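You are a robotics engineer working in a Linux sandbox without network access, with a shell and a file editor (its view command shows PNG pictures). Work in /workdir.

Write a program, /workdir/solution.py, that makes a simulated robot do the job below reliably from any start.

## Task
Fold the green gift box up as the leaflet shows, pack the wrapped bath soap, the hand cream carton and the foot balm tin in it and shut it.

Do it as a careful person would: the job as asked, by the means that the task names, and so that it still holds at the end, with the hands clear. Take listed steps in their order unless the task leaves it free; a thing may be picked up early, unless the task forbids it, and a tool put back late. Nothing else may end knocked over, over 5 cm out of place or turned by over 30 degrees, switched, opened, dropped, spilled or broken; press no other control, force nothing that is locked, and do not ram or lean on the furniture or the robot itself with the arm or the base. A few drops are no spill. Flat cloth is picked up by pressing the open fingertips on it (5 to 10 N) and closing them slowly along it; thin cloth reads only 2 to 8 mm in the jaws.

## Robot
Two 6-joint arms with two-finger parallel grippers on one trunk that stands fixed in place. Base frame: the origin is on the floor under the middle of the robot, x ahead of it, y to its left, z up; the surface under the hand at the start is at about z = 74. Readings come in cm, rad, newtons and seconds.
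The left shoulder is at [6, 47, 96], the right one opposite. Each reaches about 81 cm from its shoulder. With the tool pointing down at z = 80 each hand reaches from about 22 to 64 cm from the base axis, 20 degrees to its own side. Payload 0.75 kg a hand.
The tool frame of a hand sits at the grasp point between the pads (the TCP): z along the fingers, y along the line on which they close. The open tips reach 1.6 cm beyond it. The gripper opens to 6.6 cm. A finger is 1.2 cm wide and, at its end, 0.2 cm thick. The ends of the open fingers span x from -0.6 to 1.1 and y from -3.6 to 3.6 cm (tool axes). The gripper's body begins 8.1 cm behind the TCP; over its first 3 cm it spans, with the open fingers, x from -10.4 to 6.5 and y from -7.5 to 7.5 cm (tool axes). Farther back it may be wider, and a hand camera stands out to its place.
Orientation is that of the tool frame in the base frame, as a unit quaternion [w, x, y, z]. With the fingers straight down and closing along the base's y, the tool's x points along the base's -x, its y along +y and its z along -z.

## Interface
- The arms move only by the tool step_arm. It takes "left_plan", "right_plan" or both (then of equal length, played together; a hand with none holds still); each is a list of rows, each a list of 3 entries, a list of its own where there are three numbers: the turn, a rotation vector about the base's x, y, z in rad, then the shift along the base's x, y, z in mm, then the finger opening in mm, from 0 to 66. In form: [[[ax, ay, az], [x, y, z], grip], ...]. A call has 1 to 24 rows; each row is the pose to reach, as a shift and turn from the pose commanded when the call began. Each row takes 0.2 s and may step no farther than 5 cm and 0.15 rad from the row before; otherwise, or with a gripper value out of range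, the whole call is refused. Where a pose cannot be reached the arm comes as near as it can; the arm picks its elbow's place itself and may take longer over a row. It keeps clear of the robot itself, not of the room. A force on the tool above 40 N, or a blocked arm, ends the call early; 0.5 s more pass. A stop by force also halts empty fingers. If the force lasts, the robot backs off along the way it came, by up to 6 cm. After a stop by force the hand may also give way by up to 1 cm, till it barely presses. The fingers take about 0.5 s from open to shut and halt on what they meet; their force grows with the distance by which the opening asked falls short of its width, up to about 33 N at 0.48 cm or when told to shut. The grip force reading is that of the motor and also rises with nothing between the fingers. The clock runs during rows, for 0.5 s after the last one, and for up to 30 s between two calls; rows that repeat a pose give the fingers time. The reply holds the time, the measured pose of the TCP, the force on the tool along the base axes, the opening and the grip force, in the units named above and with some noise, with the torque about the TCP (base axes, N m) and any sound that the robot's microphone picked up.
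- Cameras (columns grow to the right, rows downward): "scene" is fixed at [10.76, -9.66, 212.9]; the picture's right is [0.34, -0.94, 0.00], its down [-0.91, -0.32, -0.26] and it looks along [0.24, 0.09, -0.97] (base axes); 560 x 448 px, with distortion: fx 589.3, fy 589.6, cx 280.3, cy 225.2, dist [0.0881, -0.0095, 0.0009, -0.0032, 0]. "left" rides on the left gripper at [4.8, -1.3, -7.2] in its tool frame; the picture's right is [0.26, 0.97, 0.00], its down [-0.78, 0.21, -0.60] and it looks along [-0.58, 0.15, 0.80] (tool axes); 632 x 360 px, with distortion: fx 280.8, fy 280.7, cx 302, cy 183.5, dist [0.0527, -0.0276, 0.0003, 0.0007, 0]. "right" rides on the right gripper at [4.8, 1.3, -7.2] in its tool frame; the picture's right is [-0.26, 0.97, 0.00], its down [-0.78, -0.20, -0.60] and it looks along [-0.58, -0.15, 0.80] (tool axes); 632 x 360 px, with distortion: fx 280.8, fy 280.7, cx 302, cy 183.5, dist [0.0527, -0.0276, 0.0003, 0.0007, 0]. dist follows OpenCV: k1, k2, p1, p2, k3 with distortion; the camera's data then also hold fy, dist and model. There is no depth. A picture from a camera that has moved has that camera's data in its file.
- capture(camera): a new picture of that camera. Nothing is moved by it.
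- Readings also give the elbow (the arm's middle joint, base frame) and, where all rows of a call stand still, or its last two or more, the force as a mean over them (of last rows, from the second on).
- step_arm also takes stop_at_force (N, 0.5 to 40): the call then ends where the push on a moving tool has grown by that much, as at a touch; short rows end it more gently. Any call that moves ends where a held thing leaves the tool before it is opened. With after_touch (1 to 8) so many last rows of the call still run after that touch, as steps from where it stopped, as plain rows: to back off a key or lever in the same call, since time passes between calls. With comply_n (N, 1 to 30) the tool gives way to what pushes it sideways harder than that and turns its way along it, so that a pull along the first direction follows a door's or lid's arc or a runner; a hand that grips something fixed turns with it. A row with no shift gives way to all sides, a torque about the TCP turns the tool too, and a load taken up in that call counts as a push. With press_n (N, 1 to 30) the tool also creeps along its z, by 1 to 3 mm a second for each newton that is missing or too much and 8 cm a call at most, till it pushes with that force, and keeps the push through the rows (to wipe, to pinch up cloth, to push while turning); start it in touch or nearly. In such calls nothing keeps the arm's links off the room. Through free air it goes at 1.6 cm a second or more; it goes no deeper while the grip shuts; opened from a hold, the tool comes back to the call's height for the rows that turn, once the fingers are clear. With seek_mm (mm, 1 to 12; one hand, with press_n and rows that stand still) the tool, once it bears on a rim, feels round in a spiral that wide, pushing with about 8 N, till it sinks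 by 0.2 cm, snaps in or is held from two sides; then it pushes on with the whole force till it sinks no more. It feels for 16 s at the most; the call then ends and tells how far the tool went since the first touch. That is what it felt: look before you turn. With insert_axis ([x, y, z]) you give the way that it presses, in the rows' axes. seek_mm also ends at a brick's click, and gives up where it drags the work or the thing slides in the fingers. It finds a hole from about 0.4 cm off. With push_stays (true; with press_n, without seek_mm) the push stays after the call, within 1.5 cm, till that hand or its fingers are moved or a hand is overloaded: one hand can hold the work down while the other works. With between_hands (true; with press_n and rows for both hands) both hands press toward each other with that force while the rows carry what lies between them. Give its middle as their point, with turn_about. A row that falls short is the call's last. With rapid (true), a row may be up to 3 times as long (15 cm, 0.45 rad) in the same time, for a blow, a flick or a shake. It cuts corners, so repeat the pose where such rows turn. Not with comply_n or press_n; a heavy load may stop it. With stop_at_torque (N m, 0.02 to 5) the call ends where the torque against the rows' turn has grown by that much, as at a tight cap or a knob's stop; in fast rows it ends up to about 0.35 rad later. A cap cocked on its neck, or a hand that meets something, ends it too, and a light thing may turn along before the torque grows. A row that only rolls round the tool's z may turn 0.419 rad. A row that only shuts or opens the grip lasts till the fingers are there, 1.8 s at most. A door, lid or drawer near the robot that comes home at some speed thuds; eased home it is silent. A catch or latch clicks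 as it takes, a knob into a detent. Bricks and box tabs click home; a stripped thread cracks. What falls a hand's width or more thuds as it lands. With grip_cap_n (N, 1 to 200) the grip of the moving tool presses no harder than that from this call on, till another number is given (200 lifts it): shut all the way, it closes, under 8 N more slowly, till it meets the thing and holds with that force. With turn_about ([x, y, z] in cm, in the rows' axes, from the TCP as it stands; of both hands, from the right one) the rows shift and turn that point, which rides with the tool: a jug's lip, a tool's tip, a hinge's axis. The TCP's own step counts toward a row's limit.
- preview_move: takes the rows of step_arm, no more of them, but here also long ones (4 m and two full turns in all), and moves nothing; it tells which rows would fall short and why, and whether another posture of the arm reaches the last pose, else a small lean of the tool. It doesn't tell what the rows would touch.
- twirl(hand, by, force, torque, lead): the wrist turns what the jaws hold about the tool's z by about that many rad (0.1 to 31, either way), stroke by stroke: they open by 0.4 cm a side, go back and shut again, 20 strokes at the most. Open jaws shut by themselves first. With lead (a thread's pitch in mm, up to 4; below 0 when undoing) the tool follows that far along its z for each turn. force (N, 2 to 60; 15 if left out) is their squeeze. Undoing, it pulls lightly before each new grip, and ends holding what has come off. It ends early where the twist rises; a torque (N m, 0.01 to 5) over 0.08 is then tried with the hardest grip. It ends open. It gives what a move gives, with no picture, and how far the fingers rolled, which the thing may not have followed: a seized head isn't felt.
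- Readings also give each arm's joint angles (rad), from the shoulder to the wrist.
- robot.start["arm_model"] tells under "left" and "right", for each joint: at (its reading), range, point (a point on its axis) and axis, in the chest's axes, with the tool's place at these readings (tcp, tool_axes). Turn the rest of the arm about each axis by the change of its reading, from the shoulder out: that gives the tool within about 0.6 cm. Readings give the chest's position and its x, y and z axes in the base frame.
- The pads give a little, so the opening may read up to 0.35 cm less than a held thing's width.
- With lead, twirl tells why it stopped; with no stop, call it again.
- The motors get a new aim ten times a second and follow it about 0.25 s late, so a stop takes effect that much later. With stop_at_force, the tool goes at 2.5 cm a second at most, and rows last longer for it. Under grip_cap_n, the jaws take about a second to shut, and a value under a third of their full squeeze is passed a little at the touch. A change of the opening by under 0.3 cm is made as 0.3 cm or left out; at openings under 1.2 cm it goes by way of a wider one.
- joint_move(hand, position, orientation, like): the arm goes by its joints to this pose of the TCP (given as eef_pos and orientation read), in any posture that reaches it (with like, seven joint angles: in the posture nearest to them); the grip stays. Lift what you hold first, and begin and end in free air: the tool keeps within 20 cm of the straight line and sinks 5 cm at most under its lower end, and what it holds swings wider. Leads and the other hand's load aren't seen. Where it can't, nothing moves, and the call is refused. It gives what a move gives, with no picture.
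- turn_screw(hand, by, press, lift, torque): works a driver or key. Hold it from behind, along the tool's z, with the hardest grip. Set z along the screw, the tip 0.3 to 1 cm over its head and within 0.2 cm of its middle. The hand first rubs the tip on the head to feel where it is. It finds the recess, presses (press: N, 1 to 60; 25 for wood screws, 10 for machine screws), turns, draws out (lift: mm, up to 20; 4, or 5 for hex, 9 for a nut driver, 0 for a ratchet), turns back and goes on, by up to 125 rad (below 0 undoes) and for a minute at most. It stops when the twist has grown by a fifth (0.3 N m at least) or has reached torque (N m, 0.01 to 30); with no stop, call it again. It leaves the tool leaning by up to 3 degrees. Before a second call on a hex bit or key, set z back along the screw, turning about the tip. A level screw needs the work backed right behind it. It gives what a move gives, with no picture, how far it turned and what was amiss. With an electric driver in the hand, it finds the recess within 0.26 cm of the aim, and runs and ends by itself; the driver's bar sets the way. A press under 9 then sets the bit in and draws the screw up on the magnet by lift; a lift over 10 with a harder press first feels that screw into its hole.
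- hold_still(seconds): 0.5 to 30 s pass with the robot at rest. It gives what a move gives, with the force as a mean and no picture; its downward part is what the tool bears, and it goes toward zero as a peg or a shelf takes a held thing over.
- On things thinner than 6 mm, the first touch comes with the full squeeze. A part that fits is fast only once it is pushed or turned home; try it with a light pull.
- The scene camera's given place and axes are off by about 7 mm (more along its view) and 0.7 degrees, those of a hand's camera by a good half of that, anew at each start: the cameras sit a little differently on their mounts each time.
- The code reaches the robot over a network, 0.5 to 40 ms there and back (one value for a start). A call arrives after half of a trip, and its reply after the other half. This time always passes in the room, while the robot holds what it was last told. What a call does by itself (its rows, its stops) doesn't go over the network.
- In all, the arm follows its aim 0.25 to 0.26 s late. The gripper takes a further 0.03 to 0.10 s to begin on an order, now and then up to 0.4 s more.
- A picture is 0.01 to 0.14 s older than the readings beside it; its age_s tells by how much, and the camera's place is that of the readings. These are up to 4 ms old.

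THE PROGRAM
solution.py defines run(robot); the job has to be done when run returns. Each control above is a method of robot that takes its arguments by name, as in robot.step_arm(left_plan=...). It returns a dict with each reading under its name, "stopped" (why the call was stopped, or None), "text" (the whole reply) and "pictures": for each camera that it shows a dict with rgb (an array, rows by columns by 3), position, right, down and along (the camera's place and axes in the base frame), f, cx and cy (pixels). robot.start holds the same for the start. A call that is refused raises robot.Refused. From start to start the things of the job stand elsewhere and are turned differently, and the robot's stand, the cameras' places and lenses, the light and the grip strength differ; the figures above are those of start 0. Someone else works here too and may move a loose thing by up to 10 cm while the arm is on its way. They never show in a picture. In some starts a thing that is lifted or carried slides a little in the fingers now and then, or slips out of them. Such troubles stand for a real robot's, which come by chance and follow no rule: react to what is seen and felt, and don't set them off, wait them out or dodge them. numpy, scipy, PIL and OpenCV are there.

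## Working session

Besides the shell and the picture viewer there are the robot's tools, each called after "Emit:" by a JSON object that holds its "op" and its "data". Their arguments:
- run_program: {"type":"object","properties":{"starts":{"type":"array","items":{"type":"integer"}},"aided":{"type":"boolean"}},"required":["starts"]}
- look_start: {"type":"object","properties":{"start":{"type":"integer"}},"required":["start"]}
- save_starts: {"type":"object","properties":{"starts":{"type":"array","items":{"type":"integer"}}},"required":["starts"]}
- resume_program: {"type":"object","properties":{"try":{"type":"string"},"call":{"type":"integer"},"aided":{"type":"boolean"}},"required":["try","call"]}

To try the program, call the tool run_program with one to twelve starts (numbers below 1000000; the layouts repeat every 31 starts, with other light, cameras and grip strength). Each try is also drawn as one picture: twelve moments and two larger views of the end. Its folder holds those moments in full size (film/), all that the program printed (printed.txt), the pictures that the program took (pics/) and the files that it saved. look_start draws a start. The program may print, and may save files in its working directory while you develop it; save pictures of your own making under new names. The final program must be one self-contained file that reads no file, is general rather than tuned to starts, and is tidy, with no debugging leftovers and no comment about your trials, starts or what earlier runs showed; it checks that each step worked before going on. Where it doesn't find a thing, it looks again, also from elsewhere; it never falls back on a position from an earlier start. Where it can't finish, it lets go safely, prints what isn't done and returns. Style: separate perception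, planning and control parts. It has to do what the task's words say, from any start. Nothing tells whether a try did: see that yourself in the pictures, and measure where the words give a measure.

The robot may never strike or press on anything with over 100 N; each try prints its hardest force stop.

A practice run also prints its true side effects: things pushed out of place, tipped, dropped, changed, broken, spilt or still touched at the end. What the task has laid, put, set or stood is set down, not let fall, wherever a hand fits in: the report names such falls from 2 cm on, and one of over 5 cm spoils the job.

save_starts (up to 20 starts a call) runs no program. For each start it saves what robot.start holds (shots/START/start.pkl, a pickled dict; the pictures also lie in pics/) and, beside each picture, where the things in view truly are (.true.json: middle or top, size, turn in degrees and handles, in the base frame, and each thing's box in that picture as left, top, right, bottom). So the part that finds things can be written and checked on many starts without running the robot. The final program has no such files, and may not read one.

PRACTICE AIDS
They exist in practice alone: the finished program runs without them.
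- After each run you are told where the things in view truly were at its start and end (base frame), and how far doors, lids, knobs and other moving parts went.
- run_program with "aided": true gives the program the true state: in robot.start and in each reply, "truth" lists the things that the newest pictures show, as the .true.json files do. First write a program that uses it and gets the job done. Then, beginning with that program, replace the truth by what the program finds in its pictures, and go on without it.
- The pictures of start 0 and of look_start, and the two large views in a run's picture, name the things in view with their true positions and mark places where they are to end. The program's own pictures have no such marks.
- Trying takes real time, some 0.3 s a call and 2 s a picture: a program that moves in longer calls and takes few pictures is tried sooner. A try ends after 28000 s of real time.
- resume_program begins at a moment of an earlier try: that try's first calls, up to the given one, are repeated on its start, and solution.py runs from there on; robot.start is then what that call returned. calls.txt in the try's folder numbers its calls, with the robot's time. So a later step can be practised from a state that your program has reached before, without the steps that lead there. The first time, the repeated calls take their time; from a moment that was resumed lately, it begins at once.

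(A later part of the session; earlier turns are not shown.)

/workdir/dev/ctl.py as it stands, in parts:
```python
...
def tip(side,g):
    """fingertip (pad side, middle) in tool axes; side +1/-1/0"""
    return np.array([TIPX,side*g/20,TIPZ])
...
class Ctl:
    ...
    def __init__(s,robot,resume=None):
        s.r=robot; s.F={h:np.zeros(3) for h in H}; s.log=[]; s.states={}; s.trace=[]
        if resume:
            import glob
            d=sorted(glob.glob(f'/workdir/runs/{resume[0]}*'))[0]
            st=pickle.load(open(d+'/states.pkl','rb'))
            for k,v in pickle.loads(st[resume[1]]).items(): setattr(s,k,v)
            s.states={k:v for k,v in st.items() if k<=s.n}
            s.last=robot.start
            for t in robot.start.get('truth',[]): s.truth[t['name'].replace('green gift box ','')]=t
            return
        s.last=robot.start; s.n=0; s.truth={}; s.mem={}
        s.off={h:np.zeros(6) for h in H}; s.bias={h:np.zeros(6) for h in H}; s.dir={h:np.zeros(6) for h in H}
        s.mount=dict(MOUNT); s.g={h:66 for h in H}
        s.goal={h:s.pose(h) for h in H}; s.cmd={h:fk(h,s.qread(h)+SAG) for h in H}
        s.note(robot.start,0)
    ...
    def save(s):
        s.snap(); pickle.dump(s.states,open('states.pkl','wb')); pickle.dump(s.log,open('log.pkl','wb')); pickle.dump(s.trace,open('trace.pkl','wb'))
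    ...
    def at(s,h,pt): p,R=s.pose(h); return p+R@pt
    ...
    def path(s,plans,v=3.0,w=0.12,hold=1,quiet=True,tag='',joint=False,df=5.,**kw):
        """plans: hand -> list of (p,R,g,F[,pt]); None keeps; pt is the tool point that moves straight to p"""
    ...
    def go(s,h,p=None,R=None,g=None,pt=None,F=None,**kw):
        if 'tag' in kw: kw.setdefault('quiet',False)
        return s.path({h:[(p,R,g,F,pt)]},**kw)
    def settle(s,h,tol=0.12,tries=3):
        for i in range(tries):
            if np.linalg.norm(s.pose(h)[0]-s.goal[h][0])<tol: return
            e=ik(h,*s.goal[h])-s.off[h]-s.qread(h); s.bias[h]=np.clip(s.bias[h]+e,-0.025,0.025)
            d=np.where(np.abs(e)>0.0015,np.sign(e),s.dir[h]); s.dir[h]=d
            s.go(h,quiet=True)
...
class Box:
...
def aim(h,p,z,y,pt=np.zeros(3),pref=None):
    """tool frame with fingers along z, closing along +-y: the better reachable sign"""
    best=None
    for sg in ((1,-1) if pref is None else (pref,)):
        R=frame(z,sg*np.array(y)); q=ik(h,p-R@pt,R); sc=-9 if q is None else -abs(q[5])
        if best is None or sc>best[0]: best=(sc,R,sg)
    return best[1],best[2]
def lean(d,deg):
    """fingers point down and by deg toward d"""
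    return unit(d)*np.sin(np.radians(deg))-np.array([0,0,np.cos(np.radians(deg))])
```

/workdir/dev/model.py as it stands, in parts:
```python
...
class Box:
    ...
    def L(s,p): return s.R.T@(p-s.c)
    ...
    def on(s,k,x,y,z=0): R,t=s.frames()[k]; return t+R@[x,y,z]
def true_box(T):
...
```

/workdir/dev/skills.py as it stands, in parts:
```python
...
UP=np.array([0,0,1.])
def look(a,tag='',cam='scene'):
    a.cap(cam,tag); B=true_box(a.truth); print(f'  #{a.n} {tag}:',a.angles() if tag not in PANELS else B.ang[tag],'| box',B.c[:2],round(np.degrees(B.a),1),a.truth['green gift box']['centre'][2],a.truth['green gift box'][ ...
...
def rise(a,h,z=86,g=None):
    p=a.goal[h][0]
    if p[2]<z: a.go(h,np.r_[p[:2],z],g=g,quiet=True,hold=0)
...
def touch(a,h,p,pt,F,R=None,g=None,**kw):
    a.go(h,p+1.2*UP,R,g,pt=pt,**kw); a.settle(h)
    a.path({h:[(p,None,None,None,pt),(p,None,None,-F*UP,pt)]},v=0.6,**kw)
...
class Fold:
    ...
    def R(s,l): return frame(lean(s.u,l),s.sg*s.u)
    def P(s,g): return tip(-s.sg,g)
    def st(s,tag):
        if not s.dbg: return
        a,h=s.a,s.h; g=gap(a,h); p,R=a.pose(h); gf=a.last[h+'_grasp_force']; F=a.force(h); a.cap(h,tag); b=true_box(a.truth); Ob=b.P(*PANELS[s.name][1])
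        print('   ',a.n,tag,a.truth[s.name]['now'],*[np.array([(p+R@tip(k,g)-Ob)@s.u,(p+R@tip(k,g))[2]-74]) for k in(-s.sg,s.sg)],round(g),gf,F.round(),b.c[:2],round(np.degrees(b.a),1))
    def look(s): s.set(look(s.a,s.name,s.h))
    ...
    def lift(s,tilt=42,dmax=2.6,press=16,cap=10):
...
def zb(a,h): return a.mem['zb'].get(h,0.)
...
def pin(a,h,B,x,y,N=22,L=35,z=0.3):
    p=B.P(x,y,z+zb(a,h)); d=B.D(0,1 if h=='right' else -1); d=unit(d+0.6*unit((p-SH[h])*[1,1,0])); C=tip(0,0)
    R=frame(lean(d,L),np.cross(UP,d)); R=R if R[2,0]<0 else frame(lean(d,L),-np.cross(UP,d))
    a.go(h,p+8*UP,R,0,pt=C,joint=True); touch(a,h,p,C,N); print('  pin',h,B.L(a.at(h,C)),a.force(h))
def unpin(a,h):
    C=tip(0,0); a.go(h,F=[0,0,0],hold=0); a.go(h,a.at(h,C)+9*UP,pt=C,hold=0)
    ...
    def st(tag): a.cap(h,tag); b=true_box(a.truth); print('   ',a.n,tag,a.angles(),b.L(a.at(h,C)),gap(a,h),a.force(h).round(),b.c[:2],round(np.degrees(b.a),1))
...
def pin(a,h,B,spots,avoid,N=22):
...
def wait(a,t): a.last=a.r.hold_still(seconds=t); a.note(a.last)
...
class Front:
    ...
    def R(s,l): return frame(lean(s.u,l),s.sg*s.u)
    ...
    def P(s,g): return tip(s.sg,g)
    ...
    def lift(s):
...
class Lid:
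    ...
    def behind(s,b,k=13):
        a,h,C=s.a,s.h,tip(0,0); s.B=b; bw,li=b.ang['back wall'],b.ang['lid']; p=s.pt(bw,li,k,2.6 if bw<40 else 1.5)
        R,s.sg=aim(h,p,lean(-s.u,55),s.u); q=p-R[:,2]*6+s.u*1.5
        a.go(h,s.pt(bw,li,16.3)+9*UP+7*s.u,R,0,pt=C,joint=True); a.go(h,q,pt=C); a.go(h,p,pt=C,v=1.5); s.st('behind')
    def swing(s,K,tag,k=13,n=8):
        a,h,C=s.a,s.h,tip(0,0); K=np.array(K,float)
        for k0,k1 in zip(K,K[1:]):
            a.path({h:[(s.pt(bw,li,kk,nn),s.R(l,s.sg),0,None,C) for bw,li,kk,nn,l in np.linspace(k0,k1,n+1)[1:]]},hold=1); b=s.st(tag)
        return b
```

Emit:
{"op": "resume_program", "data": {"try": "057_start26", "call": 609, "aided": true}}

```text
start 26: the program ran to its end; ended at 984 s after 42 calls; force stops 0; side effects: gb box lid is still touched; picture: runs/058_start26/film.png
truly, at the start (base frame, cm): green gift box middle [43.5, 16.5, 74.1], turned 0.0 degrees; wrapped bath soap middle [48.9, -17.0, 75.1], turned -152.0 degrees; green gift box inside top [43.5, 16.7, 74.3], turned 0.0 degrees; hand cream carton middle [35.0, -32.4, 75.1], turned 73.0 degrees; foot balm tin middle [38.2, -21.6, 75.1], turned 2.0 degrees; green gift box left front ear middle [31.2, 5.3, 74.1], turned to -0.0 degrees (shut 90.0, open 0.0); green gift box left side middle [31.2, 16.6, 74.1], turned to 0.0 degrees (shut 90.0, open 0.0); green gift box front wall middle [43.5, 5.2, 74.1], turned to -0.0 degrees (shut 90.0, open 0.0); green gift box wall top middle [43.4, 2.2, 74.1], turned to -0.0 degrees (shut 90.0, open 0.0); green gift box inner wall middle [43.4, -0.8, 74.1], turned to -0.0 degrees (shut 90.0, open 0.0); green gift box left back ear middle [31.3, 27.9, 74.1], turned to 0.0 degrees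 (shut 90.0, open 0.0); green gift box back wall middle [43.6, 27.8, 74.1], turned to -0.0 degrees (shut 90.0, open 0.0); green gift box right front ear middle [55.8, 5.1, 74.1], turned to -0.0 degrees (shut 90.0, open 0.0); green gift box right side middle [55.9, 16.4, 74.1], turned to 0.0 degrees (shut 90.0, open 0.0); green gift box right back ear middle [55.9, 27.7, 74.1], turned to 0.0 degrees (shut 90.0, open 0.0); green gift box left lid wing middle [32.5, 39.1, 74.1], turned to 0.0 degrees (shut 90.0, open 0.0)
truly, at the end (base frame, cm): green gift box middle [37.1, 1.8, 74.1], turned 2.0 degrees; wrapped bath soap middle [51.6, -31.6, 75.1], turned -90.0 degrees; green gift box inside top [37.1, 2.0, 74.3], turned 2.0 degrees; hand cream carton middle [35.0, -32.4, 75.1], turned 73.0 degrees; foot balm tin middle [43.9, -38.1, 75.1], turned 3.0 degrees; green gift box lid flap middle [37.2, -0.9, 89.5], turned to 96.9 degrees (shut 90.0, open 0.0); green gift box lid middle [37.0, 6.1, 85.3], turned to 56.3 degrees (shut 90.0, open 0.0); green gift box right lid wing middle [46.3, 4.7, 84.1], turned to 87.5 degrees (shut 90.0, open 0.0); green gift box wall top middle [37.5, -6.5, 79.5], turned to 81.7 degrees (shut 90.0, open 0.0); green gift box left lid wing middle [27.9, 4.0, 84.1], turned to 91.6 degrees (shut 90.0, open 0.0); green gift box inner wall middle [37.5, -6.1, 76.9], turned to 97.4 degrees (shut 90.0, open 0.0); green gift box front wall middle [37.5, -6.8, 76.8], turned to 89.5 degrees (shut 90.0, open 0.0); green gift box back wall middle [36.8, 11.1, 76.7], turned to 77.0 degrees (shut 90.0, open 0.0); green gift box right back ear middle [43.5, 10.5, 76.8], turned to 88.8 degrees (shut 90.0, open 0.0); green gift box right side middle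 [46.8, 2.2, 76.8], turned to 89.5 degrees (shut 90.0, open 0.0); green gift box left side middle [27.5, 1.5, 76.8], turned to 89.6 degrees (shut 90.0, open 0.0)
truly, parts that move: green gift box left front ear turns from 90 (shut) to 0 (open) degrees: -0 at the start, -0 to -0 on the way, -0 at the end; green gift box left side turns from 90 (shut) to 0 (open) degrees: 0 at the start, 0 to 89.6 on the way, 89.6 at the end; green gift box front wall turns from 90 (shut) to 0 (open) degrees: -0 at the start, -0 to 90.5 on the way, 89.5 at the end; green gift box wall top turns from 90 (shut) to 0 (open) degrees: -0 at the start, -0 to 82.1 on the way, 81.7 at the end; green gift box inner wall turns from 90 (shut) to 0 (open) degrees: -0 at the start, -0 to 97.4 on the way, 97.4 at the end; green gift box left back ear turns from 90 (shut) to 0 (open) degrees: 0 at the start, 0 to 91.3 on the way, 91.2 at the end; green gift box back wall turns from 90 (shut) to 0 (open) degrees: -0 at the start, -1 to 91.2 on the way, 77 at the end; green gift box right front ear turns from 90 (shut) to 0 (open) degrees: -0 at the start, -0 to -0 on the way, -0 at the end
]
 [-0.   -0.82 -0.57]] [[-1.   -0.03  0.04]
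 [-0.04  0.57 -0.82]
 [-0.   -0.82 -0.57]]
    611 up [46.6, 36.2, 93.2, 91.6, 87.4] [ 9.8 20.5] ([13.7, 15.2], [-3.0, 2.0, 0.0]) ([0.7, 0.6], [-1.0, -4.0, 32.0]) [36.9  1.7] 3.0 0
    613 up [57.2, 40.6, 93.2, 91.6, 87.3] [ 4.8 19.9] ([10.6, 12.0], [-2.0, 3.0, 2.0]) ([0.7, 0.6], [-1.0, -3.0, 32.0]) [36.9  1.7] 3.0 1
    615 up [76.3, 45.0, 93.2, 91.6, 87.3] [-2.4 16.6] ([6.6, 11.1], [-3.0, 4.0, 2.0]) ([0.7, 0.6], [-1.0, -0.0, 31.0]) [36.9  1.7] 2.9 0
    618 back [41.0, 26.9, 93.2, 91.6, 87.3] [14.5 20.2] ([15.7, 10.7], [1.0, -1.0, 2.0]) ([0.7, 0.6], [-1.0, -2.0, 31.0]) [36.9  1.7] 3.0 0
    621 rest [41.7, 26.9, 93.2, 91.6, 87.3] [14.2 20.3] ([15.5, 10.7], [0.0, -0.0, 2.0]) ([0.7, 9.8], [2.0, 3.0, -2.0]) [36.9  1.9] 2.9 0
PIN 621
    628 pin [41.2, 26.9, 93.2, 91.6, 87.3] [14.4 20.3] ([15.6, 10.6], [0.0, 0.0, 1.0]) ([-7.9, 6.0], [0.0, 0.0, 17.0]) [36.9  1.9] 3.0 0
CLOSE 628
    630 close [79.9, 39.8, 93.2, 91.6, 87.3] [-2.4 17.1] ([6.0, 11.9], [-3.0, 3.0, 2.0]) ([-8.0, 6.0], [-1.0, 1.0, 18.0]) [36.9  1.9] 3.0 0
    632 close [90.5, 44.8, 93.2, 91.6, 87.3] [-6.  13.5] ([3.5, 10.8], [-3.0, 4.0, 1.0]) ([-7.9, 6.0], [-1.0, -1.0, 18.0]) [36.9  1.9] 2.9 0
    634 close [90.5, 63.7, 93.2, 91.6, 87.3] [-7.9  8.3] ([2.0, 8.9], [-5.0, 6.0, 2.0]) ([-7.9, 6.0], [-1.0, -2.0, 17.0]) [36.9  1.9] 2.9 0
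    636 close [90.6, 66.7, 93.4, 91.6, 87.3] [-8.   7.4] ([1.8, 8.5], [-9.0, 13.0, 12.0]) ([-8.0, 6.0], [-0.0, -1.0, 16.0]) [36.9  1.9] 2.8 0
    638 close [91.2, 66.8, 96.2, 91.6, 87.3] [-7.8  7.1] ([1.7, 8.4], [-13.0, 21.0, 23.0]) ([-7.9, 6.0], [-2.0, -4.0, 19.0]) [37.1  1.7] 2.4 0
    640 close [90.5, 88.3, 97.7, 91.6, 87.9] [-7.2  1.2] ([1.0, 5.9], [-0.0, 0.0, 3.0]) ([-8.2, 5.9], [-1.0, -4.0, 19.0]) [37.1  1.8] 2.4 0
#641 press l d[ 0.09  0.49 -0.22] r[ 0.7 -0.  -0.4] F[ 4. -4.  8.] g0.0/20.2 
    642 pressed [89.3, 93.1, 97.0, 91.6, 88.1] [-6.8  0.2] ([1.3, 5.4], [4.0, -4.0, 8.0]) ([-8.2, 5.9], [-2.0, -3.0, 18.0]) [37.1  1.8] 2.4 0
#643 press l d[ 0.1   0.51 -0.22] r[ 0.7 -0.  -0.4] F[ 4. -1. 14.] g0.0/19.6 
    644 pressed [89.2, 93.2, 96.9, 91.6, 88.1] [-6.8  0.2] ([1.3, 5.4], [4.0, -1.0, 14.0]) ([-8.2, 5.9], [0.0, -2.0, 17.0]) [37.1  1.8] 2.4 0
    647 free [77.5, 56.4, 96.9, 91.6, 87.5] [-4.4 13.5] ([1.6, 14.0], [-1.0, 0.0, -2.0]) ([-8.2, 5.9], [-1.0, -4.0, 18.0]) [37.1  1.8] 2.4 0
    651 free [77.0, 56.3, 96.9, 91.6, 87.5] [-4.3 13.7] ([1.6, 14.4], [0.0, 0.0, -2.0]) ([-7.9, 15.5], [0.0, 0.0, -2.0]) [37.1  1.8] 2.3 0
```

```bash
cd /workdir; cat > solution.py <<'E'
import sys; sys.path.insert(0,'/workdir/dev')
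from skills import *
def run(robot):
  a=Ctl(robot,('058',644)); h='right'; o='left'; C=tip(0,0)
  try:
    B=true_box(a.truth); l=Lid(a,B)
    for i in range(2): wait(a,30); l.st('held')
    p=a.at(o,C); a.go(o,F=[0,0,0],hold=1); l.st('f0')
    for dz in (0.3,0.6,1,1.5,2.2,3,4,6,9):
        a.go(o,p+dz*UP,pt=C,hold=3); l.st('up')
  finally: a.save()
E
```

```text
(no output)
```

Emit:
{"op": "resume_program", "data": {"try": "058_start26", "call": 644, "aided": true}}

```text
start 26: the program ran to its end; ended at 1048 s after 24 calls; force stops 0; side effects: gb box front is still touched; gb box roll is still touched; picture: runs/059_start26/film.png
truly, at the start (base frame, cm): green gift box middle [43.5, 16.5, 74.1], turned 0.0 degrees; wrapped bath soap middle [48.9, -17.0, 75.1], turned -152.0 degrees; green gift box inside top [43.5, 16.7, 74.3], turned 0.0 degrees; hand cream carton middle [35.0, -32.4, 75.1], turned 73.0 degrees; foot balm tin middle [38.2, -21.6, 75.1], turned 2.0 degrees; green gift box left front ear middle [31.2, 5.3, 74.1], turned to -0.0 degrees (shut 90.0, open 0.0); green gift box left side middle [31.2, 16.6, 74.1], turned to 0.0 degrees (shut 90.0, open 0.0); green gift box front wall middle [43.5, 5.2, 74.1], turned to -0.0 degrees (shut 90.0, open 0.0); green gift box wall top middle [43.4, 2.2, 74.1], turned to -0.0 degrees (shut 90.0, open 0.0); green gift box inner wall middle [43.4, -0.8, 74.1], turned to -0.0 degrees (shut 90.0, open 0.0); green gift box left back ear middle [31.3, 27.9, 74.1], turned to 0.0 degrees (shut 90.0, open 0.0); green gift box back wall middle [43.6, 27.8, 74.1], turned to -0.0 degrees (shut 90.0, open 0.0); green gift box right front ear middle [55.8, 5.1, 74.1], turned to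 -0.0 degrees (shut 90.0, open 0.0); green gift box right side middle [55.9, 16.4, 74.1], turned to 0.0 degrees (shut 90.0, open 0.0); green gift box right back ear middle [55.9, 27.7, 74.1], turned to 0.0 degrees (shut 90.0, open 0.0); green gift box left lid wing middle [32.5, 39.1, 74.1], turned to 0.0 degrees (shut 90.0, open 0.0)
truly, at the end (base frame, cm): green gift box middle [37.0, 1.9, 74.1], turned 3.0 degrees; wrapped bath soap middle [51.6, -31.6, 75.1], turned -90.0 degrees; hand cream carton middle [35.0, -32.4, 75.1], turned 73.0 degrees; foot balm tin middle [43.9, -38.1, 75.1], turned 3.0 degrees; green gift box wall top middle [37.4, -6.3, 79.5], turned to 81.8 degrees (shut 90.0, open 0.0); green gift box front wall middle [37.4, -6.7, 76.8], turned to 90.5 degrees (shut 90.0, open 0.0); green gift box inner wall middle [37.4, -6.0, 76.9], turned to 97.3 degrees (shut 90.0, open 0.0); green gift box lid middle [36.8, 4.6, 84.2], turned to 61.3 degrees (shut 90.0, open 0.0); green gift box lid flap middle [37.2, -3.0, 87.0], turned to 97.1 degrees (shut 90.0, open 0.0); green gift box left lid wing middle [27.8, 2.7, 82.7], turned to 91.4 degrees (shut 90.0, open 0.0); green gift box left side middle [27.3, 1.4, 76.8], turned to 89.7 degrees (shut 90.0, open 0.0); green gift box right side middle [46.6, 2.4, 76.8], turned to 89.6 degrees (shut 90.0, open 0.0); green gift box back wall middle [36.5, 10.9, 76.8], turned to 82.8 degrees (shut 90.0, open 0.0); leaflet middle [77.2, 19.2, 87.3], turned -92.0 degrees
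truly, parts that move: green gift box left front ear turns from 90 (shut) to 0 (open) degrees: -0 at the start, -0 to -0 on the way, -0 at the end; green gift box left side turns from 90 (shut) to 0 (open) degrees: 0 at the start, 0 to 89.7 on the way, 89.7 at the end; green gift box front wall turns from 90 (shut) to 0 (open) degrees: -0 at the start, -0 to 90.5 on the way, 90.5 at the end; green gift box wall top turns from 90 (shut) to 0 (open) degrees: -0 at the start, -0 to 82.1 on the way, 81.8 at the end; green gift box inner wall turns from 90 (shut) to 0 (open) degrees: -0 at the start, -0 to 97.3 on the way, 97.3 at the end; green gift box left back ear turns from 90 (shut) to 0 (open) degrees: 0 at the start, 0 to 110.9 on the way, 91.2 at the end; green gift box back wall turns from 90 (shut) to 0 (open) degrees: -0 at the start, -0 to 91.2 on the way, 82.8 at the end; green gift box right front ear turns from 90 (shut) to 0 (open) degrees: -0 at the start, -0 to -0 on the way, -0 at the end
    646 held [88.8, 93.8, 98.5, 91.6, 88.1] [-6.7  0.2] ([1.3, 5.4], [2.0, -0.0, 16.0]) ([-8.3, 5.8], [-0.0, -3.0, 18.0]) [37.   1.9] 2.6 0
    648 held [89.1, 93.7, 102.2, 91.5, 88.1] [-6.4  0.2] ([1.3, 5.4], [1.0, 0.0, 17.0]) ([-8.3, 5.8], [-0.0, -2.0, 17.0]) [37.   1.9] 2.8 0
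    650 f0 [89.4, 92.7, 97.3, 91.5, 88.1] [-6.9  0.3] ([1.1, 5.5], [-0.0, 1.0, -2.0]) ([-8.3, 5.8], [-1.0, -4.0, 18.0]) [37.   1.9] 2.8 0
    652 up [87.5, 91.7, 97.1, 91.4, 88.0] [-6.9  1.1] ([1.4, 5.8], [4.0, -5.0, -1.0]) ([-8.3, 5.8], [-1.0, -2.0, 17.0]) [37.   1.9] 2.9 0
    654 up [87.5, 91.2, 97.1, 91.4, 88.0] [-7.   1.2] ([1.5, 5.9], [2.0, -2.0, -2.0]) ([-8.3, 5.8], [-0.0, -2.0, 17.0]) [37.   1.9] 2.9 0
    656 up [87.2, 87.8, 97.1, 91.4, 88.0] [-7.2  2.3] ([1.6, 6.3], [1.0, -1.0, -2.0]) ([-8.3, 5.8], [-0.0, -2.0, 17.0]) [37.   1.9] 2.9 0
    658 up [86.9, 84.2, 97.1, 91.4, 87.9] [-7.3  3.4] ([1.7, 6.8], [1.0, -1.0, -2.0]) ([-8.3, 5.8], [-0.0, -2.0, 17.0]) [37.   1.9] 2.9 0
    660 up [86.5, 80.0, 97.1, 91.4, 87.9] [-7.4  4.7] ([1.8, 7.4], [0.0, 0.0, -2.0]) ([-8.3, 5.8], [-0.0, -2.0, 17.0]) [37.   1.9] 2.9 0
    662 up [85.7, 74.6, 97.1, 91.4, 87.8] [-7.3  6.5] ([1.7, 8.3], [1.0, -1.0, -2.0]) ([-8.2, 5.8], [0.0, -2.0, 17.0]) [37.   1.9] 2.9 0
    664 up [84.8, 69.7, 97.1, 91.4, 87.8] [-7.   8.1] ([1.8, 9.2], [-0.0, -0.0, -3.0]) ([-8.2, 5.8], [-0.0, -2.0, 17.0]) [37.   1.9] 2.9 0
    666 up [82.8, 61.6, 97.1, 91.4, 87.7] [-6.1 10.9] ([1.8, 11.2], [-0.0, 0.0, -3.0]) ([-8.2, 5.8], [-0.0, -2.0, 17.0]) [37.   1.9] 2.9 0
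    668 up [82.8, 61.4, 97.1, 91.4, 87.7] [-6.1 10.9] ([1.8, 14.2], [-0.0, 0.0, -2.0]) ([-8.2, 5.8], [-0.0, -2.0, 17.0]) [37.   1.9] 2.9 0
```

View /workdir/runs/058_start26/film.png

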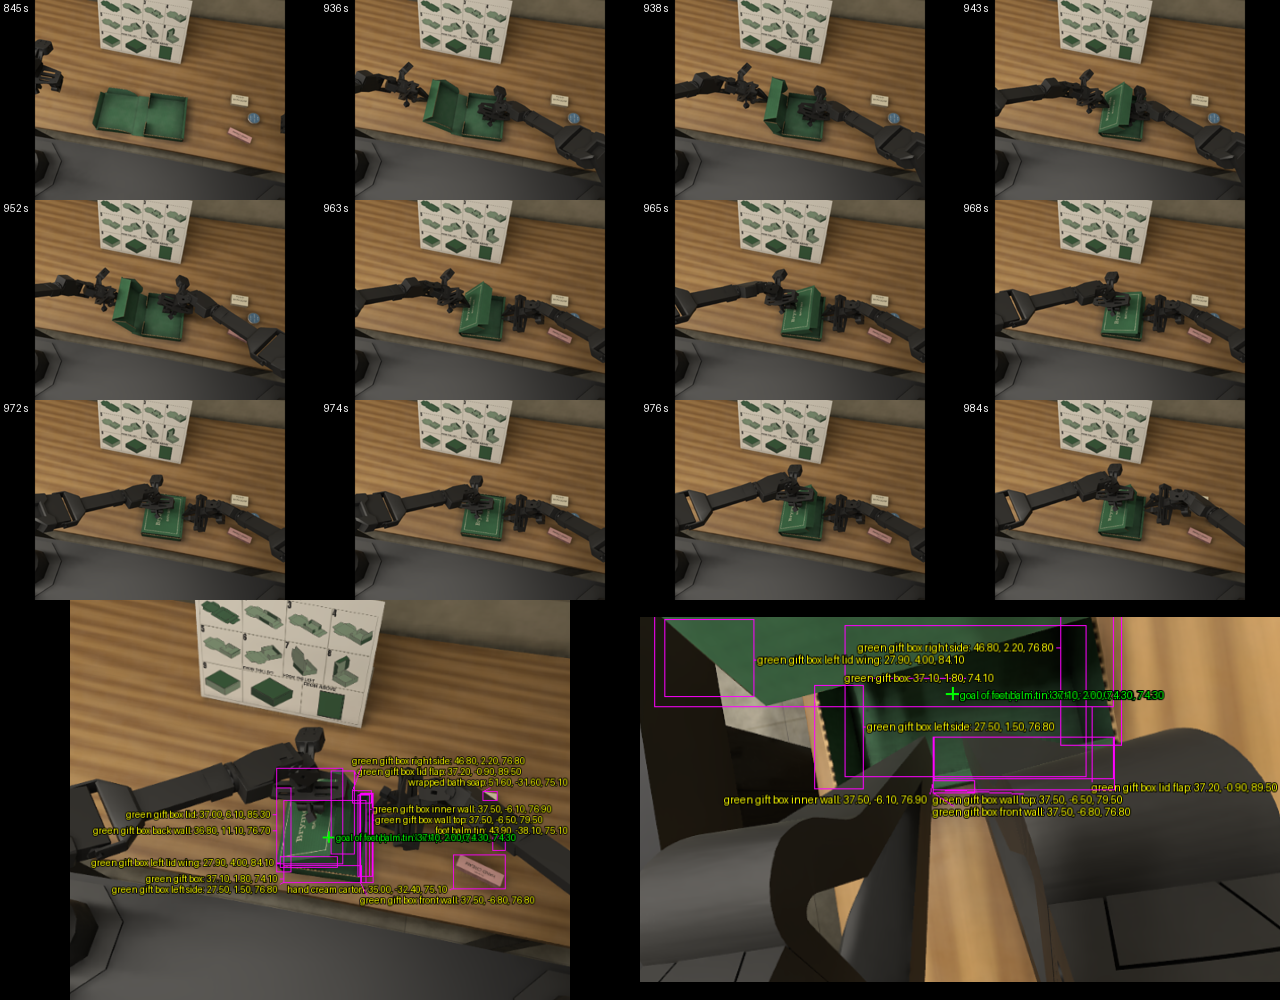

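```bash
cd /workdir; cat >> dev/skills.py <<'E'
def _corner(s,lid,F=0,k=4.3,bw=90):
    """front finger on the lid, rear finger behind the back wall"""
    b=Box(s.B.c,s.B.a,{'back wall':bw,'lid':lid}); p=b.on('lid',0,13.96+k,-0.14)+zb(s.a,s.h)*UP; l=np.clip(34+(70-lid)*0.55,22,50)
    g=min((8.85-s.B.L(p)[1])/np.cos(np.radians(l))*10,66); return (p,s.R(l,s.sg),g,-F*UP,tip(-s.sg,g))
Lid.corner=_corner
def _flap(s,lid,fl,r=3.0,n=0,F=0,bw=89):
    b=Box(s.B.c,s.B.a,{'back wall':bw,'lid':lid,'lid flap':fl}); return (b.on('lid flap',0,30.28+r,-0.14-n)+0.1*UP,None,0,F*s.u,tip(0,0))
Lid.flap=_flap
E
cat > solution.py <<'E'
import sys; sys.path.insert(0,'/workdir/dev')
from skills import *
def run(robot):
  a=Ctl(robot,('057',568)); h='right'; o='left'; C=tip(0,0)
  try:
    B=look(a,'start'); l=Lid(a,B); pin(a,h,B,[(0,1),(0,3)],[(B.P(0,20,22),DOWN,30)])
    b=l.lift(); l.behind(b); bw=b.ang['back wall']
    l.swing([(bw,b.ang['lid'],13,2.6,55),(30,25,12,0.2,57),(55,30,8,0.2,57),(75,28,5,0.2,57),(96,22,4.3,0.2,52)],'up'); wait(a,2)
    l.swing([(96,22,4.3,0.2,52),(52,22,5,1.2,57)],'back'); unpin(a,h); b=l.st('rest'); l.B=b
    print('PIN',a.n)
    p=b.P(0,-8.6,5.7); R,_=aim(h,p,lean(l.u,45),l.u)
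    a.go(h,p+6*UP,R,0,pt=C,joint=True); touch(a,h,p,C,15); l.st('pin')
    print('CLOSE',a.n)
    l.swing([(52,22,5,1.2,57),(92,25,4.3,0.2,52),(92,50,4.3,0.2,45)],'close',n=6)
    a.path({o:[l.corner(x) for x in(52,55,58,61,64)]},hold=2); b=l.st('corner')
    print('FLAP',a.n)
    a.path({h:[(None,None,None,[0,0,0]),(b.P(0,-10.5,7),None,None,None,C)]}); b=l.st('off'); l.B=b; li=b.ang['lid']; fl=b.ang['lid flap']; bw=b.ang['back wall']
    a.path({h:[l.flap(li,fl,n=2,bw=bw),l.flap(li,fl,n=0.6,bw=bw)]}); a.settle(h); l.st('near')
    a.path({h:[l.flap(li+(70-li)*t,fl+(103-fl)*t,F=8*t,bw=bw) for t in np.linspace(0,1,7)]},hold=2); l.st('bent')
    a.path({h:[l.flap(x,103,F=8) for x in(72,74,76,77)],o:[l.corner(x,3) for x in(68,72,75,77)]},hold=2); l.st('in')
    a.path({h:[(None,None,None,[0,0,0]),(b.P(0,-10.5,7),None,None,None,C)]},v=1); l.st('off')
    print('PRESS',a.n)
    p=b.P(0,-5.5,5.6); a.path({h:[(b.P(0,-10,11.5),R,0,None,C),(b.P(0,-5.5,11),R,0,None,C)]}); a.go(h,p,pt=C,v=0.8,hold=2); l.st('down')
    a.go(h,F=-10*UP,hold=2); l.st('pressed'); rise(a,o,90); l.st('left off'); unpin(a,h); l.st('free'); wait(a,20); l.st('free')
  finally: a.save()
E
```

```text
(no output)
```

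Emit:
{"op": "resume_program", "data": {"try": "057_start26", "call": 568, "aided": true}}

```text
start 26: the program crashed; ended at 868 s after 1 calls; force stops 0; side effects: none; picture: runs/060_start26/film.png
truly, at the start (base frame, cm): green gift box middle [43.5, 16.5, 74.1], turned 0.0 degrees; wrapped bath soap middle [48.9, -17.0, 75.1], turned -152.0 degrees; green gift box inside top [43.5, 16.7, 74.3], turned 0.0 degrees; hand cream carton middle [35.0, -32.4, 75.1], turned 73.0 degrees; foot balm tin middle [38.2, -21.6, 75.1], turned 2.0 degrees; green gift box left front ear middle [31.2, 5.3, 74.1], turned to -0.0 degrees (shut 90.0, open 0.0); green gift box left side middle [31.2, 16.6, 74.1], turned to 0.0 degrees (shut 90.0, open 0.0); green gift box front wall middle [43.5, 5.2, 74.1], turned to -0.0 degrees (shut 90.0, open 0.0); green gift box wall top middle [43.4, 2.2, 74.1], turned to -0.0 degrees (shut 90.0, open 0.0); green gift box inner wall middle [43.4, -0.8, 74.1], turned to -0.0 degrees (shut 90.0, open 0.0); green gift box left back ear middle [31.3, 27.9, 74.1], turned to 0.0 degrees (shut 90.0, open 0.0); green gift box back wall middle [43.6, 27.8, 74.1], turned to -0.0 degrees (shut 90.0, open 0.0); green gift box right front ear middle [55.8, 5.1, 74.1], turned to -0.0 degrees (shut 90.0, open 0.0); green gift box right side middle [55.9, 16.4, 74.1], turned to 0.0 degrees (shut 90.0, open 0.0); green gift box right back ear middle [55.9, 27.7, 74.1], turned to 0.0 degrees (shut 90.0, open 0.0); green gift box left lid wing middle [32.5, 39.1, 74.1], turned to 0.0 degrees (shut 90.0, open 0.0)
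truly, at the end (base frame, cm): green gift box middle [37.0, 1.3, 74.2], turned 2.0 degrees; wrapped bath soap middle [51.6, -31.6, 75.1], turned -90.0 degrees; green gift box inside top [37.0, 1.4, 74.3], turned 2.0 degrees; hand cream carton middle [35.0, -32.4, 75.1], turned 73.0 degrees; foot balm tin middle [43.9, -38.1, 75.1], turned 3.0 degrees; green gift box right lid wing middle [45.4, 24.1, 76.2], turned to 87.4 degrees (shut 90.0, open 0.0); green gift box lid flap middle [35.8, 32.0, 76.3], turned to 76.6 degrees (shut 90.0, open 0.0); green gift box lid middle [36.2, 23.4, 74.1], turned to 0.0 degrees (shut 90.0, open 0.0); green gift box right back ear middle [43.5, 9.9, 76.9], turned to 89.7 degrees (shut 90.0, open 0.0); green gift box back wall middle [36.6, 12.6, 74.2], turned to -0.0 degrees (shut 90.0, open 0.0); green gift box left lid wing middle [27.0, 23.3, 76.2], turned to 91.7 degrees (shut 90.0, open 0.0); green gift box left back ear middle [29.9, 9.2, 76.9], turned to 91.3 degrees (shut 90.0, open 0.0); green gift box right side middle [46.7, 1.6, 76.8], turned to 88.8 degrees (shut 90.0, open 0.0); green gift box left side middle [27.4, 0.9, 76.8], turned to 88.8 degrees (shut 90.0, open 0.0); leaflet middle [77.2, 19.2, 87.3], turned -92.0 degrees; green gift box wall top middle [37.4, -7.1, 79.5], turned to 82.1 degrees (shut 90.0, open 0.0)
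truly, parts that move: green gift box left front ear turns from 90 (shut) to 0 (open) degrees: -0 at the start, -0 to -0 on the way, -0 at the end; green gift box left side turns from 90 (shut) to 0 (open) degrees: 0 at the start, 0 to 88.8 on the way, 88.8 at the end; green gift box front wall turns from 90 (shut) to 0 (open) degrees: -0 at the start, -0 to 89.5 on the way, 89.5 at the end; green gift box wall top turns from 90 (shut) to 0 (open) degrees: -0 at the start, -0 to 82.1 on the way, 82.1 at the end; green gift box inner wall turns from 90 (shut) to 0 (open) degrees: -0 at the start, -0 to 97 on the way, 97 at the end; green gift box left back ear turns from 90 (shut) to 0 (open) degrees: 0 at the start, 0 to 91.3 on the way, 91.3 at the end; green gift box back wall turns from 90 (shut) to 0 (open) degrees: -0 at the start, -0.1 to -0 on the way, -0 at the end; green gift box right front ear turns from 90 (shut) to 0 (open) degrees: -0 at the start, -0 to -0 on the way, -0 at the end
Traceback (most recent call last):
  File "solution.py", line 6, in run
    B=look(a,'start'); l=Lid(a,B); pin(a,h,B,[(0,1),(0,3)],[(B.P(0,20,22),DOWN,30)])
  File "/workdir/dev/skills.py", line 5, in look
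    a.cap(cam,tag); B=true_box(a.truth); print(f'  #{a.n} {tag}:',a.angles() if tag not in PANELS else B.ang[tag],'| box',B.c[:2],round(np.degrees(B.a),1),a.truth['green gift box']['centre'][2],a.truth['green gift box']['tilt']); return B
                                                                  ~~~~~~~~^^
  File "/workdir/dev/ctl.py", line 126, in angles
    return ' '.join(f"{''.join(w[0] for w in k.split())}={t['now']:.0f}{'' if t['n']==s.n else '?'}" for k,t in sorted(s.truth.items()) if 'now' in t and abs(t['now'])>0.5)
           ~~~~~~~~^^^^^^^^^^^^^^^^^^^^^^^^^^^^^^^^^^^^^^^^^^^^^^^^^^^^^^^^^^^^^^^^^^^^^^^^^^^^^^^^^^^^^^^^^^^^^^^^^^^^^^^^^^^^^^^^^^^^^^^^^^^^^^^^^^^^^^^^^^^^^^^^^^^^^^^^^
  File "/workdir/dev/ctl.py", line 126, in <genexpr>
    return ' '.join(f"{''.join(w[0] for w in k.split())}={t['now']:.0f}{'' if t['n']==s.n else '?'}" for k,t in sorted(s.truth.items()) if 'now' in t and abs(t['now'])>0.5)
                                                                              ~^^^^^
KeyError: 'n'
```

```bash
cd /workdir; sed -i "s/for t in robot.start.get('truth',\[\]): s.truth\[t\['name'\].replace('green gift box ','')\]=t/for t in robot.start.get('truth',[]): s.truth[t['name'].replace('green gift box ','')]=dict(t,n=s.n)/" dev/ctl.py; grep -n "n=s.n" dev/ctl.py | head
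```

```text
27:            for t in robot.start.get('truth',[]): s.truth[t['name'].replace('green gift box ','')]=dict(t,n=s.n)
36:        for t in r.get('truth',[]): s.truth[t['name'].replace('green gift box ','')]=dict(t,n=s.n)
123:        e=dict(tag=tag,n=s.n,cam=cam,pic=pic,q={h:s.qread(h) for h in H},off=dict(s.off),mount=dict(s.mount),last={k:v for k,v in s.last.items() if k not in('pictures','truth')},truth=dict(s.truth))
```

Emit:
{"op": "resume_program", "data": {"try": "057_start26", "call": 568, "aided": true}}

```text
start 26: the program crashed; ended at 868 s after 1 calls; force stops 0; side effects: none; picture: runs/061_start26/film.png
truly, at the start (base frame, cm): green gift box middle [43.5, 16.5, 74.1], turned 0.0 degrees; wrapped bath soap middle [48.9, -17.0, 75.1], turned -152.0 degrees; green gift box inside top [43.5, 16.7, 74.3], turned 0.0 degrees; hand cream carton middle [35.0, -32.4, 75.1], turned 73.0 degrees; foot balm tin middle [38.2, -21.6, 75.1], turned 2.0 degrees; green gift box left front ear middle [31.2, 5.3, 74.1], turned to -0.0 degrees (shut 90.0, open 0.0); green gift box left side middle [31.2, 16.6, 74.1], turned to 0.0 degrees (shut 90.0, open 0.0); green gift box front wall middle [43.5, 5.2, 74.1], turned to -0.0 degrees (shut 90.0, open 0.0); green gift box wall top middle [43.4, 2.2, 74.1], turned to -0.0 degrees (shut 90.0, open 0.0); green gift box inner wall middle [43.4, -0.8, 74.1], turned to -0.0 degrees (shut 90.0, open 0.0); green gift box left back ear middle [31.3, 27.9, 74.1], turned to 0.0 degrees (shut 90.0, open 0.0); green gift box back wall middle [43.6, 27.8, 74.1], turned to -0.0 degrees (shut 90.0, open 0.0); green gift box right front ear middle [55.8, 5.1, 74.1], turned to -0.0 degrees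 (shut 90.0, open 0.0); green gift box right side middle [55.9, 16.4, 74.1], turned to 0.0 degrees (shut 90.0, open 0.0); green gift box right back ear middle [55.9, 27.7, 74.1], turned to 0.0 degrees (shut 90.0, open 0.0); green gift box left lid wing middle [32.5, 39.1, 74.1], turned to 0.0 degrees (shut 90.0, open 0.0)
truly, at the end (base frame, cm): green gift box middle [37.0, 1.3, 74.2], turned 2.0 degrees; wrapped bath soap middle [51.6, -31.6, 75.1], turned -90.0 degrees; green gift box inside top [37.0, 1.4, 74.3], turned 2.0 degrees; hand cream carton middle [35.0, -32.4, 75.1], turned 73.0 degrees; foot balm tin middle [43.9, -38.1, 75.1], turned 3.0 degrees; green gift box right lid wing middle [45.4, 24.1, 76.2], turned to 87.4 degrees (shut 90.0, open 0.0); green gift box lid flap middle [35.8, 32.0, 76.3], turned to 76.6 degrees (shut 90.0, open 0.0); green gift box lid middle [36.2, 23.4, 74.1], turned to 0.0 degrees (shut 90.0, open 0.0); green gift box right back ear middle [43.5, 9.9, 76.9], turned to 89.7 degrees (shut 90.0, open 0.0); green gift box back wall middle [36.6, 12.6, 74.2], turned to -0.0 degrees (shut 90.0, open 0.0); green gift box left lid wing middle [27.0, 23.3, 76.2], turned to 91.7 degrees (shut 90.0, open 0.0); green gift box left back ear middle [29.9, 9.2, 76.9], turned to 91.3 degrees (shut 90.0, open 0.0); green gift box right side middle [46.7, 1.6, 76.8], turned to 88.8 degrees (shut 90.0, open 0.0); green gift box left side middle [27.4, 0.9, 76.8], turned to 88.8 degrees (shut 90.0, open 0.0); leaflet middle [77.2, 19.2, 87.3], turned -92.0 degrees; green gift box wall top middle [37.4, -7.1, 79.5], turned to 82.1 degrees (shut 90.0, open 0.0)
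truly, parts that move: green gift box left front ear turns from 90 (shut) to 0 (open) degrees: -0 at the start, -0 to -0 on the way, -0 at the end; green gift box left side turns from 90 (shut) to 0 (open) degrees: 0 at the start, 0 to 88.8 on the way, 88.8 at the end; green gift box front wall turns from 90 (shut) to 0 (open) degrees: -0 at the start, -0 to -0 on the way, -0 at the end; green gift box wall top turns from 90 (shut) to 0 (open) degrees: -0 at the start, -0 to 82.1 on the way, 82.1 at the end; green gift box inner wall turns from 90 (shut) to 0 (open) degrees: -0 at the start, -0 to -0 on the way, -0 at the end; green gift box left back ear turns from 90 (shut) to 0 (open) degrees: 0 at the start, 0 to 91.3 on the way, 91.3 at the end; green gift box back wall turns from 90 (shut) to 0 (open) degrees: -0 at the start, -0 to -0 on the way, -0 at the end; green gift box right front ear turns from 90 (shut) to 0 (open) degrees: -0 at the start, -0 to -0 on the way, -0 at the end
Traceback (most recent call last):
  File "solution.py", line 6, in run
    B=look(a,'start'); l=Lid(a,B); pin(a,h,B,[(0,1),(0,3)],[(B.P(0,20,22),DOWN,30)])
  File "/workdir/dev/skills.py", line 5, in look
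    a.cap(cam,tag); B=true_box(a.truth); print(f'  #{a.n} {tag}:',a.angles() if tag not in PANELS else B.ang[tag],'| box',B.c[:2],round(np.degrees(B.a),1),a.truth['green gift box']['centre'][2],a.truth['green gift box']['tilt']); return B
                                                                  ~~~~~~~~^^
  File "/workdir/dev/ctl.py", line 126, in angles
    return ' '.join(f"{''.join(w[0] for w in k.split())}={t['now']:.0f}{'' if t['n']==s.n else '?'}" for k,t in sorted(s.truth.items()) if 'now' in t and abs(t['now'])>0.5)
           ~~~~~~~~^^^^^^^^^^^^^^^^^^^^^^^^^^^^^^^^^^^^^^^^^^^^^^^^^^^^^^^^^^^^^^^^^^^^^^^^^^^^^^^^^^^^^^^^^^^^^^^^^^^^^^^^^^^^^^^^^^^^^^^^^^^^^^^^^^^^^^^^^^^^^^^^^^^^^^^^^
  File "/workdir/dev/ctl.py", line 126, in <genexpr>
    return ' '.join(f"{''.join(w[0] for w in k.split())}={t['now']:.0f}{'' if t['n']==s.n else '?'}" for k,t in sorted(s.truth.items()) if 'now' in t and abs(t['now'])>0.5)
                                                                              ~^^^^^
KeyError: 'n'
```

```bash
cd /workdir; sed -i "s/if t\['n'\]==s.n else/if t.get('n')==s.n else/" dev/ctl.py; grep -c "t.get('n')" dev/ctl.py
```

```text
1
```

Emit:
{"op": "resume_program", "data": {"try": "057_start26", "call": 568, "aided": true}}

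```text
start 26: the program ran to its end; ended at 980 s after 73 calls; force stops 1, the hardest at 44 N; side effects: gb box lid is still touched; picture: runs/062_start26/film.png
truly, at the start (base frame, cm): green gift box middle [43.5, 16.5, 74.1], turned 0.0 degrees; wrapped bath soap middle [48.9, -17.0, 75.1], turned -152.0 degrees; green gift box inside top [43.5, 16.7, 74.3], turned 0.0 degrees; hand cream carton middle [35.0, -32.4, 75.1], turned 73.0 degrees; foot balm tin middle [38.2, -21.6, 75.1], turned 2.0 degrees; green gift box left front ear middle [31.2, 5.3, 74.1], turned to -0.0 degrees (shut 90.0, open 0.0); green gift box left side middle [31.2, 16.6, 74.1], turned to 0.0 degrees (shut 90.0, open 0.0); green gift box front wall middle [43.5, 5.2, 74.1], turned to -0.0 degrees (shut 90.0, open 0.0); green gift box wall top middle [43.4, 2.2, 74.1], turned to -0.0 degrees (shut 90.0, open 0.0); green gift box inner wall middle [43.4, -0.8, 74.1], turned to -0.0 degrees (shut 90.0, open 0.0); green gift box left back ear middle [31.3, 27.9, 74.1], turned to 0.0 degrees (shut 90.0, open 0.0); green gift box back wall middle [43.6, 27.8, 74.1], turned to -0.0 degrees (shut 90.0, open 0.0); green gift box right front ear middle [55.8, 5.1, 74.1], turned to -0.0 degrees (shut 90.0, open 0.0); green gift box right side middle [55.9, 16.4, 74.1], turned to 0.0 degrees (shut 90.0, open 0.0); green gift box right back ear middle [55.9, 27.7, 74.1], turned to 0.0 degrees (shut 90.0, open 0.0); green gift box left lid wing middle [32.5, 39.1, 74.1], turned to 0.0 degrees (shut 90.0, open 0.0)
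truly, at the end (base frame, cm): green gift box middle [38.7, -34.6, 74.1], turned 1.0 degrees; wrapped bath soap middle [51.6, -31.6, 75.1], turned -90.0 degrees; green gift box inside top [38.6, -34.4, 74.3], turned 1.0 degrees; hand cream carton middle [35.1, -48.6, 75.1], turned 72.0 degrees; foot balm tin middle [44.1, -46.1, 75.1], turned -3.0 degrees; green gift box lid flap middle [38.4, -12.0, 91.4], turned to 77.1 degrees (shut 90.0, open 0.0); green gift box lid middle [38.5, -16.4, 83.6], turned to 3.6 degrees (shut 90.0, open 0.0); green gift box left lid wing middle [29.3, -17.7, 85.3], turned to 91.6 degrees (shut 90.0, open 0.0); green gift box right lid wing middle [47.8, -17.5, 85.3], turned to 87.3 degrees (shut 90.0, open 0.0); green gift box back wall middle [38.5, -24.0, 76.0], turned to 42.6 degrees (shut 90.0, open 0.0); green gift box right back ear middle [45.3, -26.2, 76.9], turned to 90.0 degrees (shut 90.0, open 0.0); green gift box left back ear middle [31.8, -26.4, 76.9], turned to 91.2 degrees (shut 90.0, open 0.0); green gift box right side middle [48.4, -34.5, 76.8], turned to 88.8 degrees (shut 90.0, open 0.0); green gift box left side middle [28.9, -34.7, 76.8], turned to 88.8 degrees (shut 90.0, open 0.0); green gift box wall top middle [38.7, -42.9, 79.5], turned to 81.1 degrees (shut 90.0, open 0.0); green gift box inner wall middle [38.7, -42.6, 76.9], turned to 98.1 degrees (shut 90.0, open 0.0)
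truly, parts that move: green gift box left front ear turns from 90 (shut) to 0 (open) degrees: -0 at the start, -0 to -0 on the way, -0 at the end; green gift box left side turns from 90 (shut) to 0 (open) degrees: 0 at the start, 0 to 88.9 on the way, 88.8 at the end; green gift box front wall turns from 90 (shut) to 0 (open) degrees: -0 at the start, -0 to 90.4 on the way, 89.5 at the end; green gift box wall top turns from 90 (shut) to 0 (open) degrees: -0 at the start, -0 to 82.1 on the way, 81.1 at the end; green gift box inner wall turns from 90 (shut) to 0 (open) degrees: -0 at the start, -0 to 98.1 on the way, 98.1 at the end; green gift box left back ear turns from 90 (shut) to 0 (open) degrees: 0 at the start, 0 to 91.3 on the way, 91.2 at the end; green gift box back wall turns from 90 (shut) to 0 (open) degrees: -0 at the start, -1 to 90.5 on the way, 42.6 at the end; green gift box right front ear turns from 90 (shut) to 0 (open) degrees: -0 at the start, -0 to -0 on the way, -0 at the end
, 87.4] [ 5.8 23. ] ([10.0, 10.2], [-3.0, 4.0, 2.0]) ([1.2, 0.9], [-0.0, -3.0, 3.0]) [37.3  0.6] 3.5 0
    597 up [90.5, 15.9, 76.1, 91.6, 87.4] [-0.6 20.9] ([7.6, 9.4], [-3.0, 6.0, 2.0]) ([1.2, 0.9], [-1.0, -3.0, 3.0]) [37.4  0.6] 3.2 0
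    600 back [55.3, 5.4, 76.1, 91.6, 87.4] [16.3 21.9] ([15.1, 9.0], [1.0, -1.0, 3.0]) ([1.3, 0.9], [0.0, -2.0, 2.0]) [37.4  0.6] 3.1 0
    603 rest [52.3, 4.9, 76.1, 91.6, 87.4] [17.6 21.4] ([15.8, 9.0], [1.0, 0.0, 2.0]) ([6.5, 18.4], [-1.0, 1.0, -2.0]) [37.5  0. ] 3.3 0
PIN 603
    610 pin [49.6, 4.5, 76.1, 91.6, 87.4] [18.7 20.9] ([16.4, 8.9], [0.0, -0.0, 1.0]) ([-8.0, 6.2], [0.0, -0.0, 2.0]) [37.5 -0.5] 3.2 0
CLOSE 610
    612 close [51.7, 4.7, 76.1, 91.6, 87.4] [17.9 21.3] ([16.3, 9.4], [-3.0, 4.0, 0.0]) ([1.0, 6.1], [-0.0, -1.0, 2.0]) [38.3 -9.5] 3.1 0
    614 close [48.3, 4.6, 81.0, 91.6, 87.3] [18.8 20.4] ([18.3, 8.4], [-3.0, 3.0, 2.0]) ([4.4, 6.1], [0.0, 0.0, 1.0]) [ 38.5 -12.9] 3.0 0
    616 corner [44.3, 4.0, 78.2, 91.6, 87.3] [20.6 19.7] ([22.7, 6.0], [-3.0, 3.0, 2.0]) ([7.2, 6.1], [0.0, -0.0, 1.0]) [ 38.3 -15.7] 1.8 0
FLAP 616
    618 off [44.3, 4.0, 78.2, 91.6, 87.3] [20.6 19.7] ([22.6, 6.0], [-2.0, 3.0, 2.0]) ([-9.0, 9.9], [3.0, 1.0, -2.0]) [ 38.3 -15.7] 1.8 0
    623 near [44.2, 4.0, 78.2, 91.6, 87.3] [20.6 19.7] ([22.6, 6.0], [-2.0, 2.0, 0.0]) ([24.0, 23.3], [2.0, 1.0, -2.0]) [ 38.3 -15.8] 1.7 0
    625 bent [44.2, 4.0, 78.2, 91.6, 87.3] [20.6 19.7] ([22.6, 6.0], [-1.0, 2.0, 1.0]) ([6.9, 22.6], [5.0, 3.0, -1.0]) [ 38.3 -15.8] 1.8 0
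    627 in [36.7, 3.3, 84.2, 91.6, 87.3] [22.8 17.6] ([26.2, 4.2], [-4.0, 7.0, 2.0]) ([14.7, 11.3], [1.0, 0.0, 2.0]) [ 38.7 -34.5] 0.4 0
    629 off [36.8, 3.3, 84.2, 91.6, 87.3] [22.8 17.6] ([26.2, 4.2], [-4.0, 6.0, 2.0]) ([10.2, 11.5], [4.0, 0.0, -2.0]) [ 38.7 -34.5] 0.4 0
PRESS 629
    632 down [36.8, 3.3, 84.1, 91.6, 87.3] [22.8 17.6] ([26.2, 4.2], [-3.0, 5.0, 2.0]) ([15.1, 10.0], [-0.0, 0.0, 2.0]) [ 38.7 -34.5] 0.4 0
    634 pressed [36.8, 3.3, 84.1, 91.6, 87.3] [22.8 17.6] ([26.1, 4.2], [-3.0, 5.0, 2.0]) ([14.6, 9.1], [1.0, 0.0, 1.0]) [ 38.6 -34.5] 0.3 0
    636 left off [41.5, 3.6, 77.1, 91.6, 87.3] [21.7 19.1] ([26.1, 12.6], [1.0, 1.0, -3.0]) ([14.7, 9.1], [0.0, 1.0, 1.0]) [ 38.7 -34.6] 0.6 0
    639 free [41.7, 3.6, 77.1, 91.6, 87.3] [21.6 19.1] ([26.1, 12.8], [1.0, 0.0, -2.0]) ([17.1, 23.7], [1.0, 0.0, -3.0]) [ 38.7 -34.6] 0.6 0
    641 free [42.6, 3.6, 77.1, 91.6, 87.3] [21.3 19.3] ([25.9, 13.5], [1.0, -1.0, -2.0]) ([17.2, 24.1], [1.0, 0.0, -2.0]) [ 38.7 -34.6] 0.6 0
```

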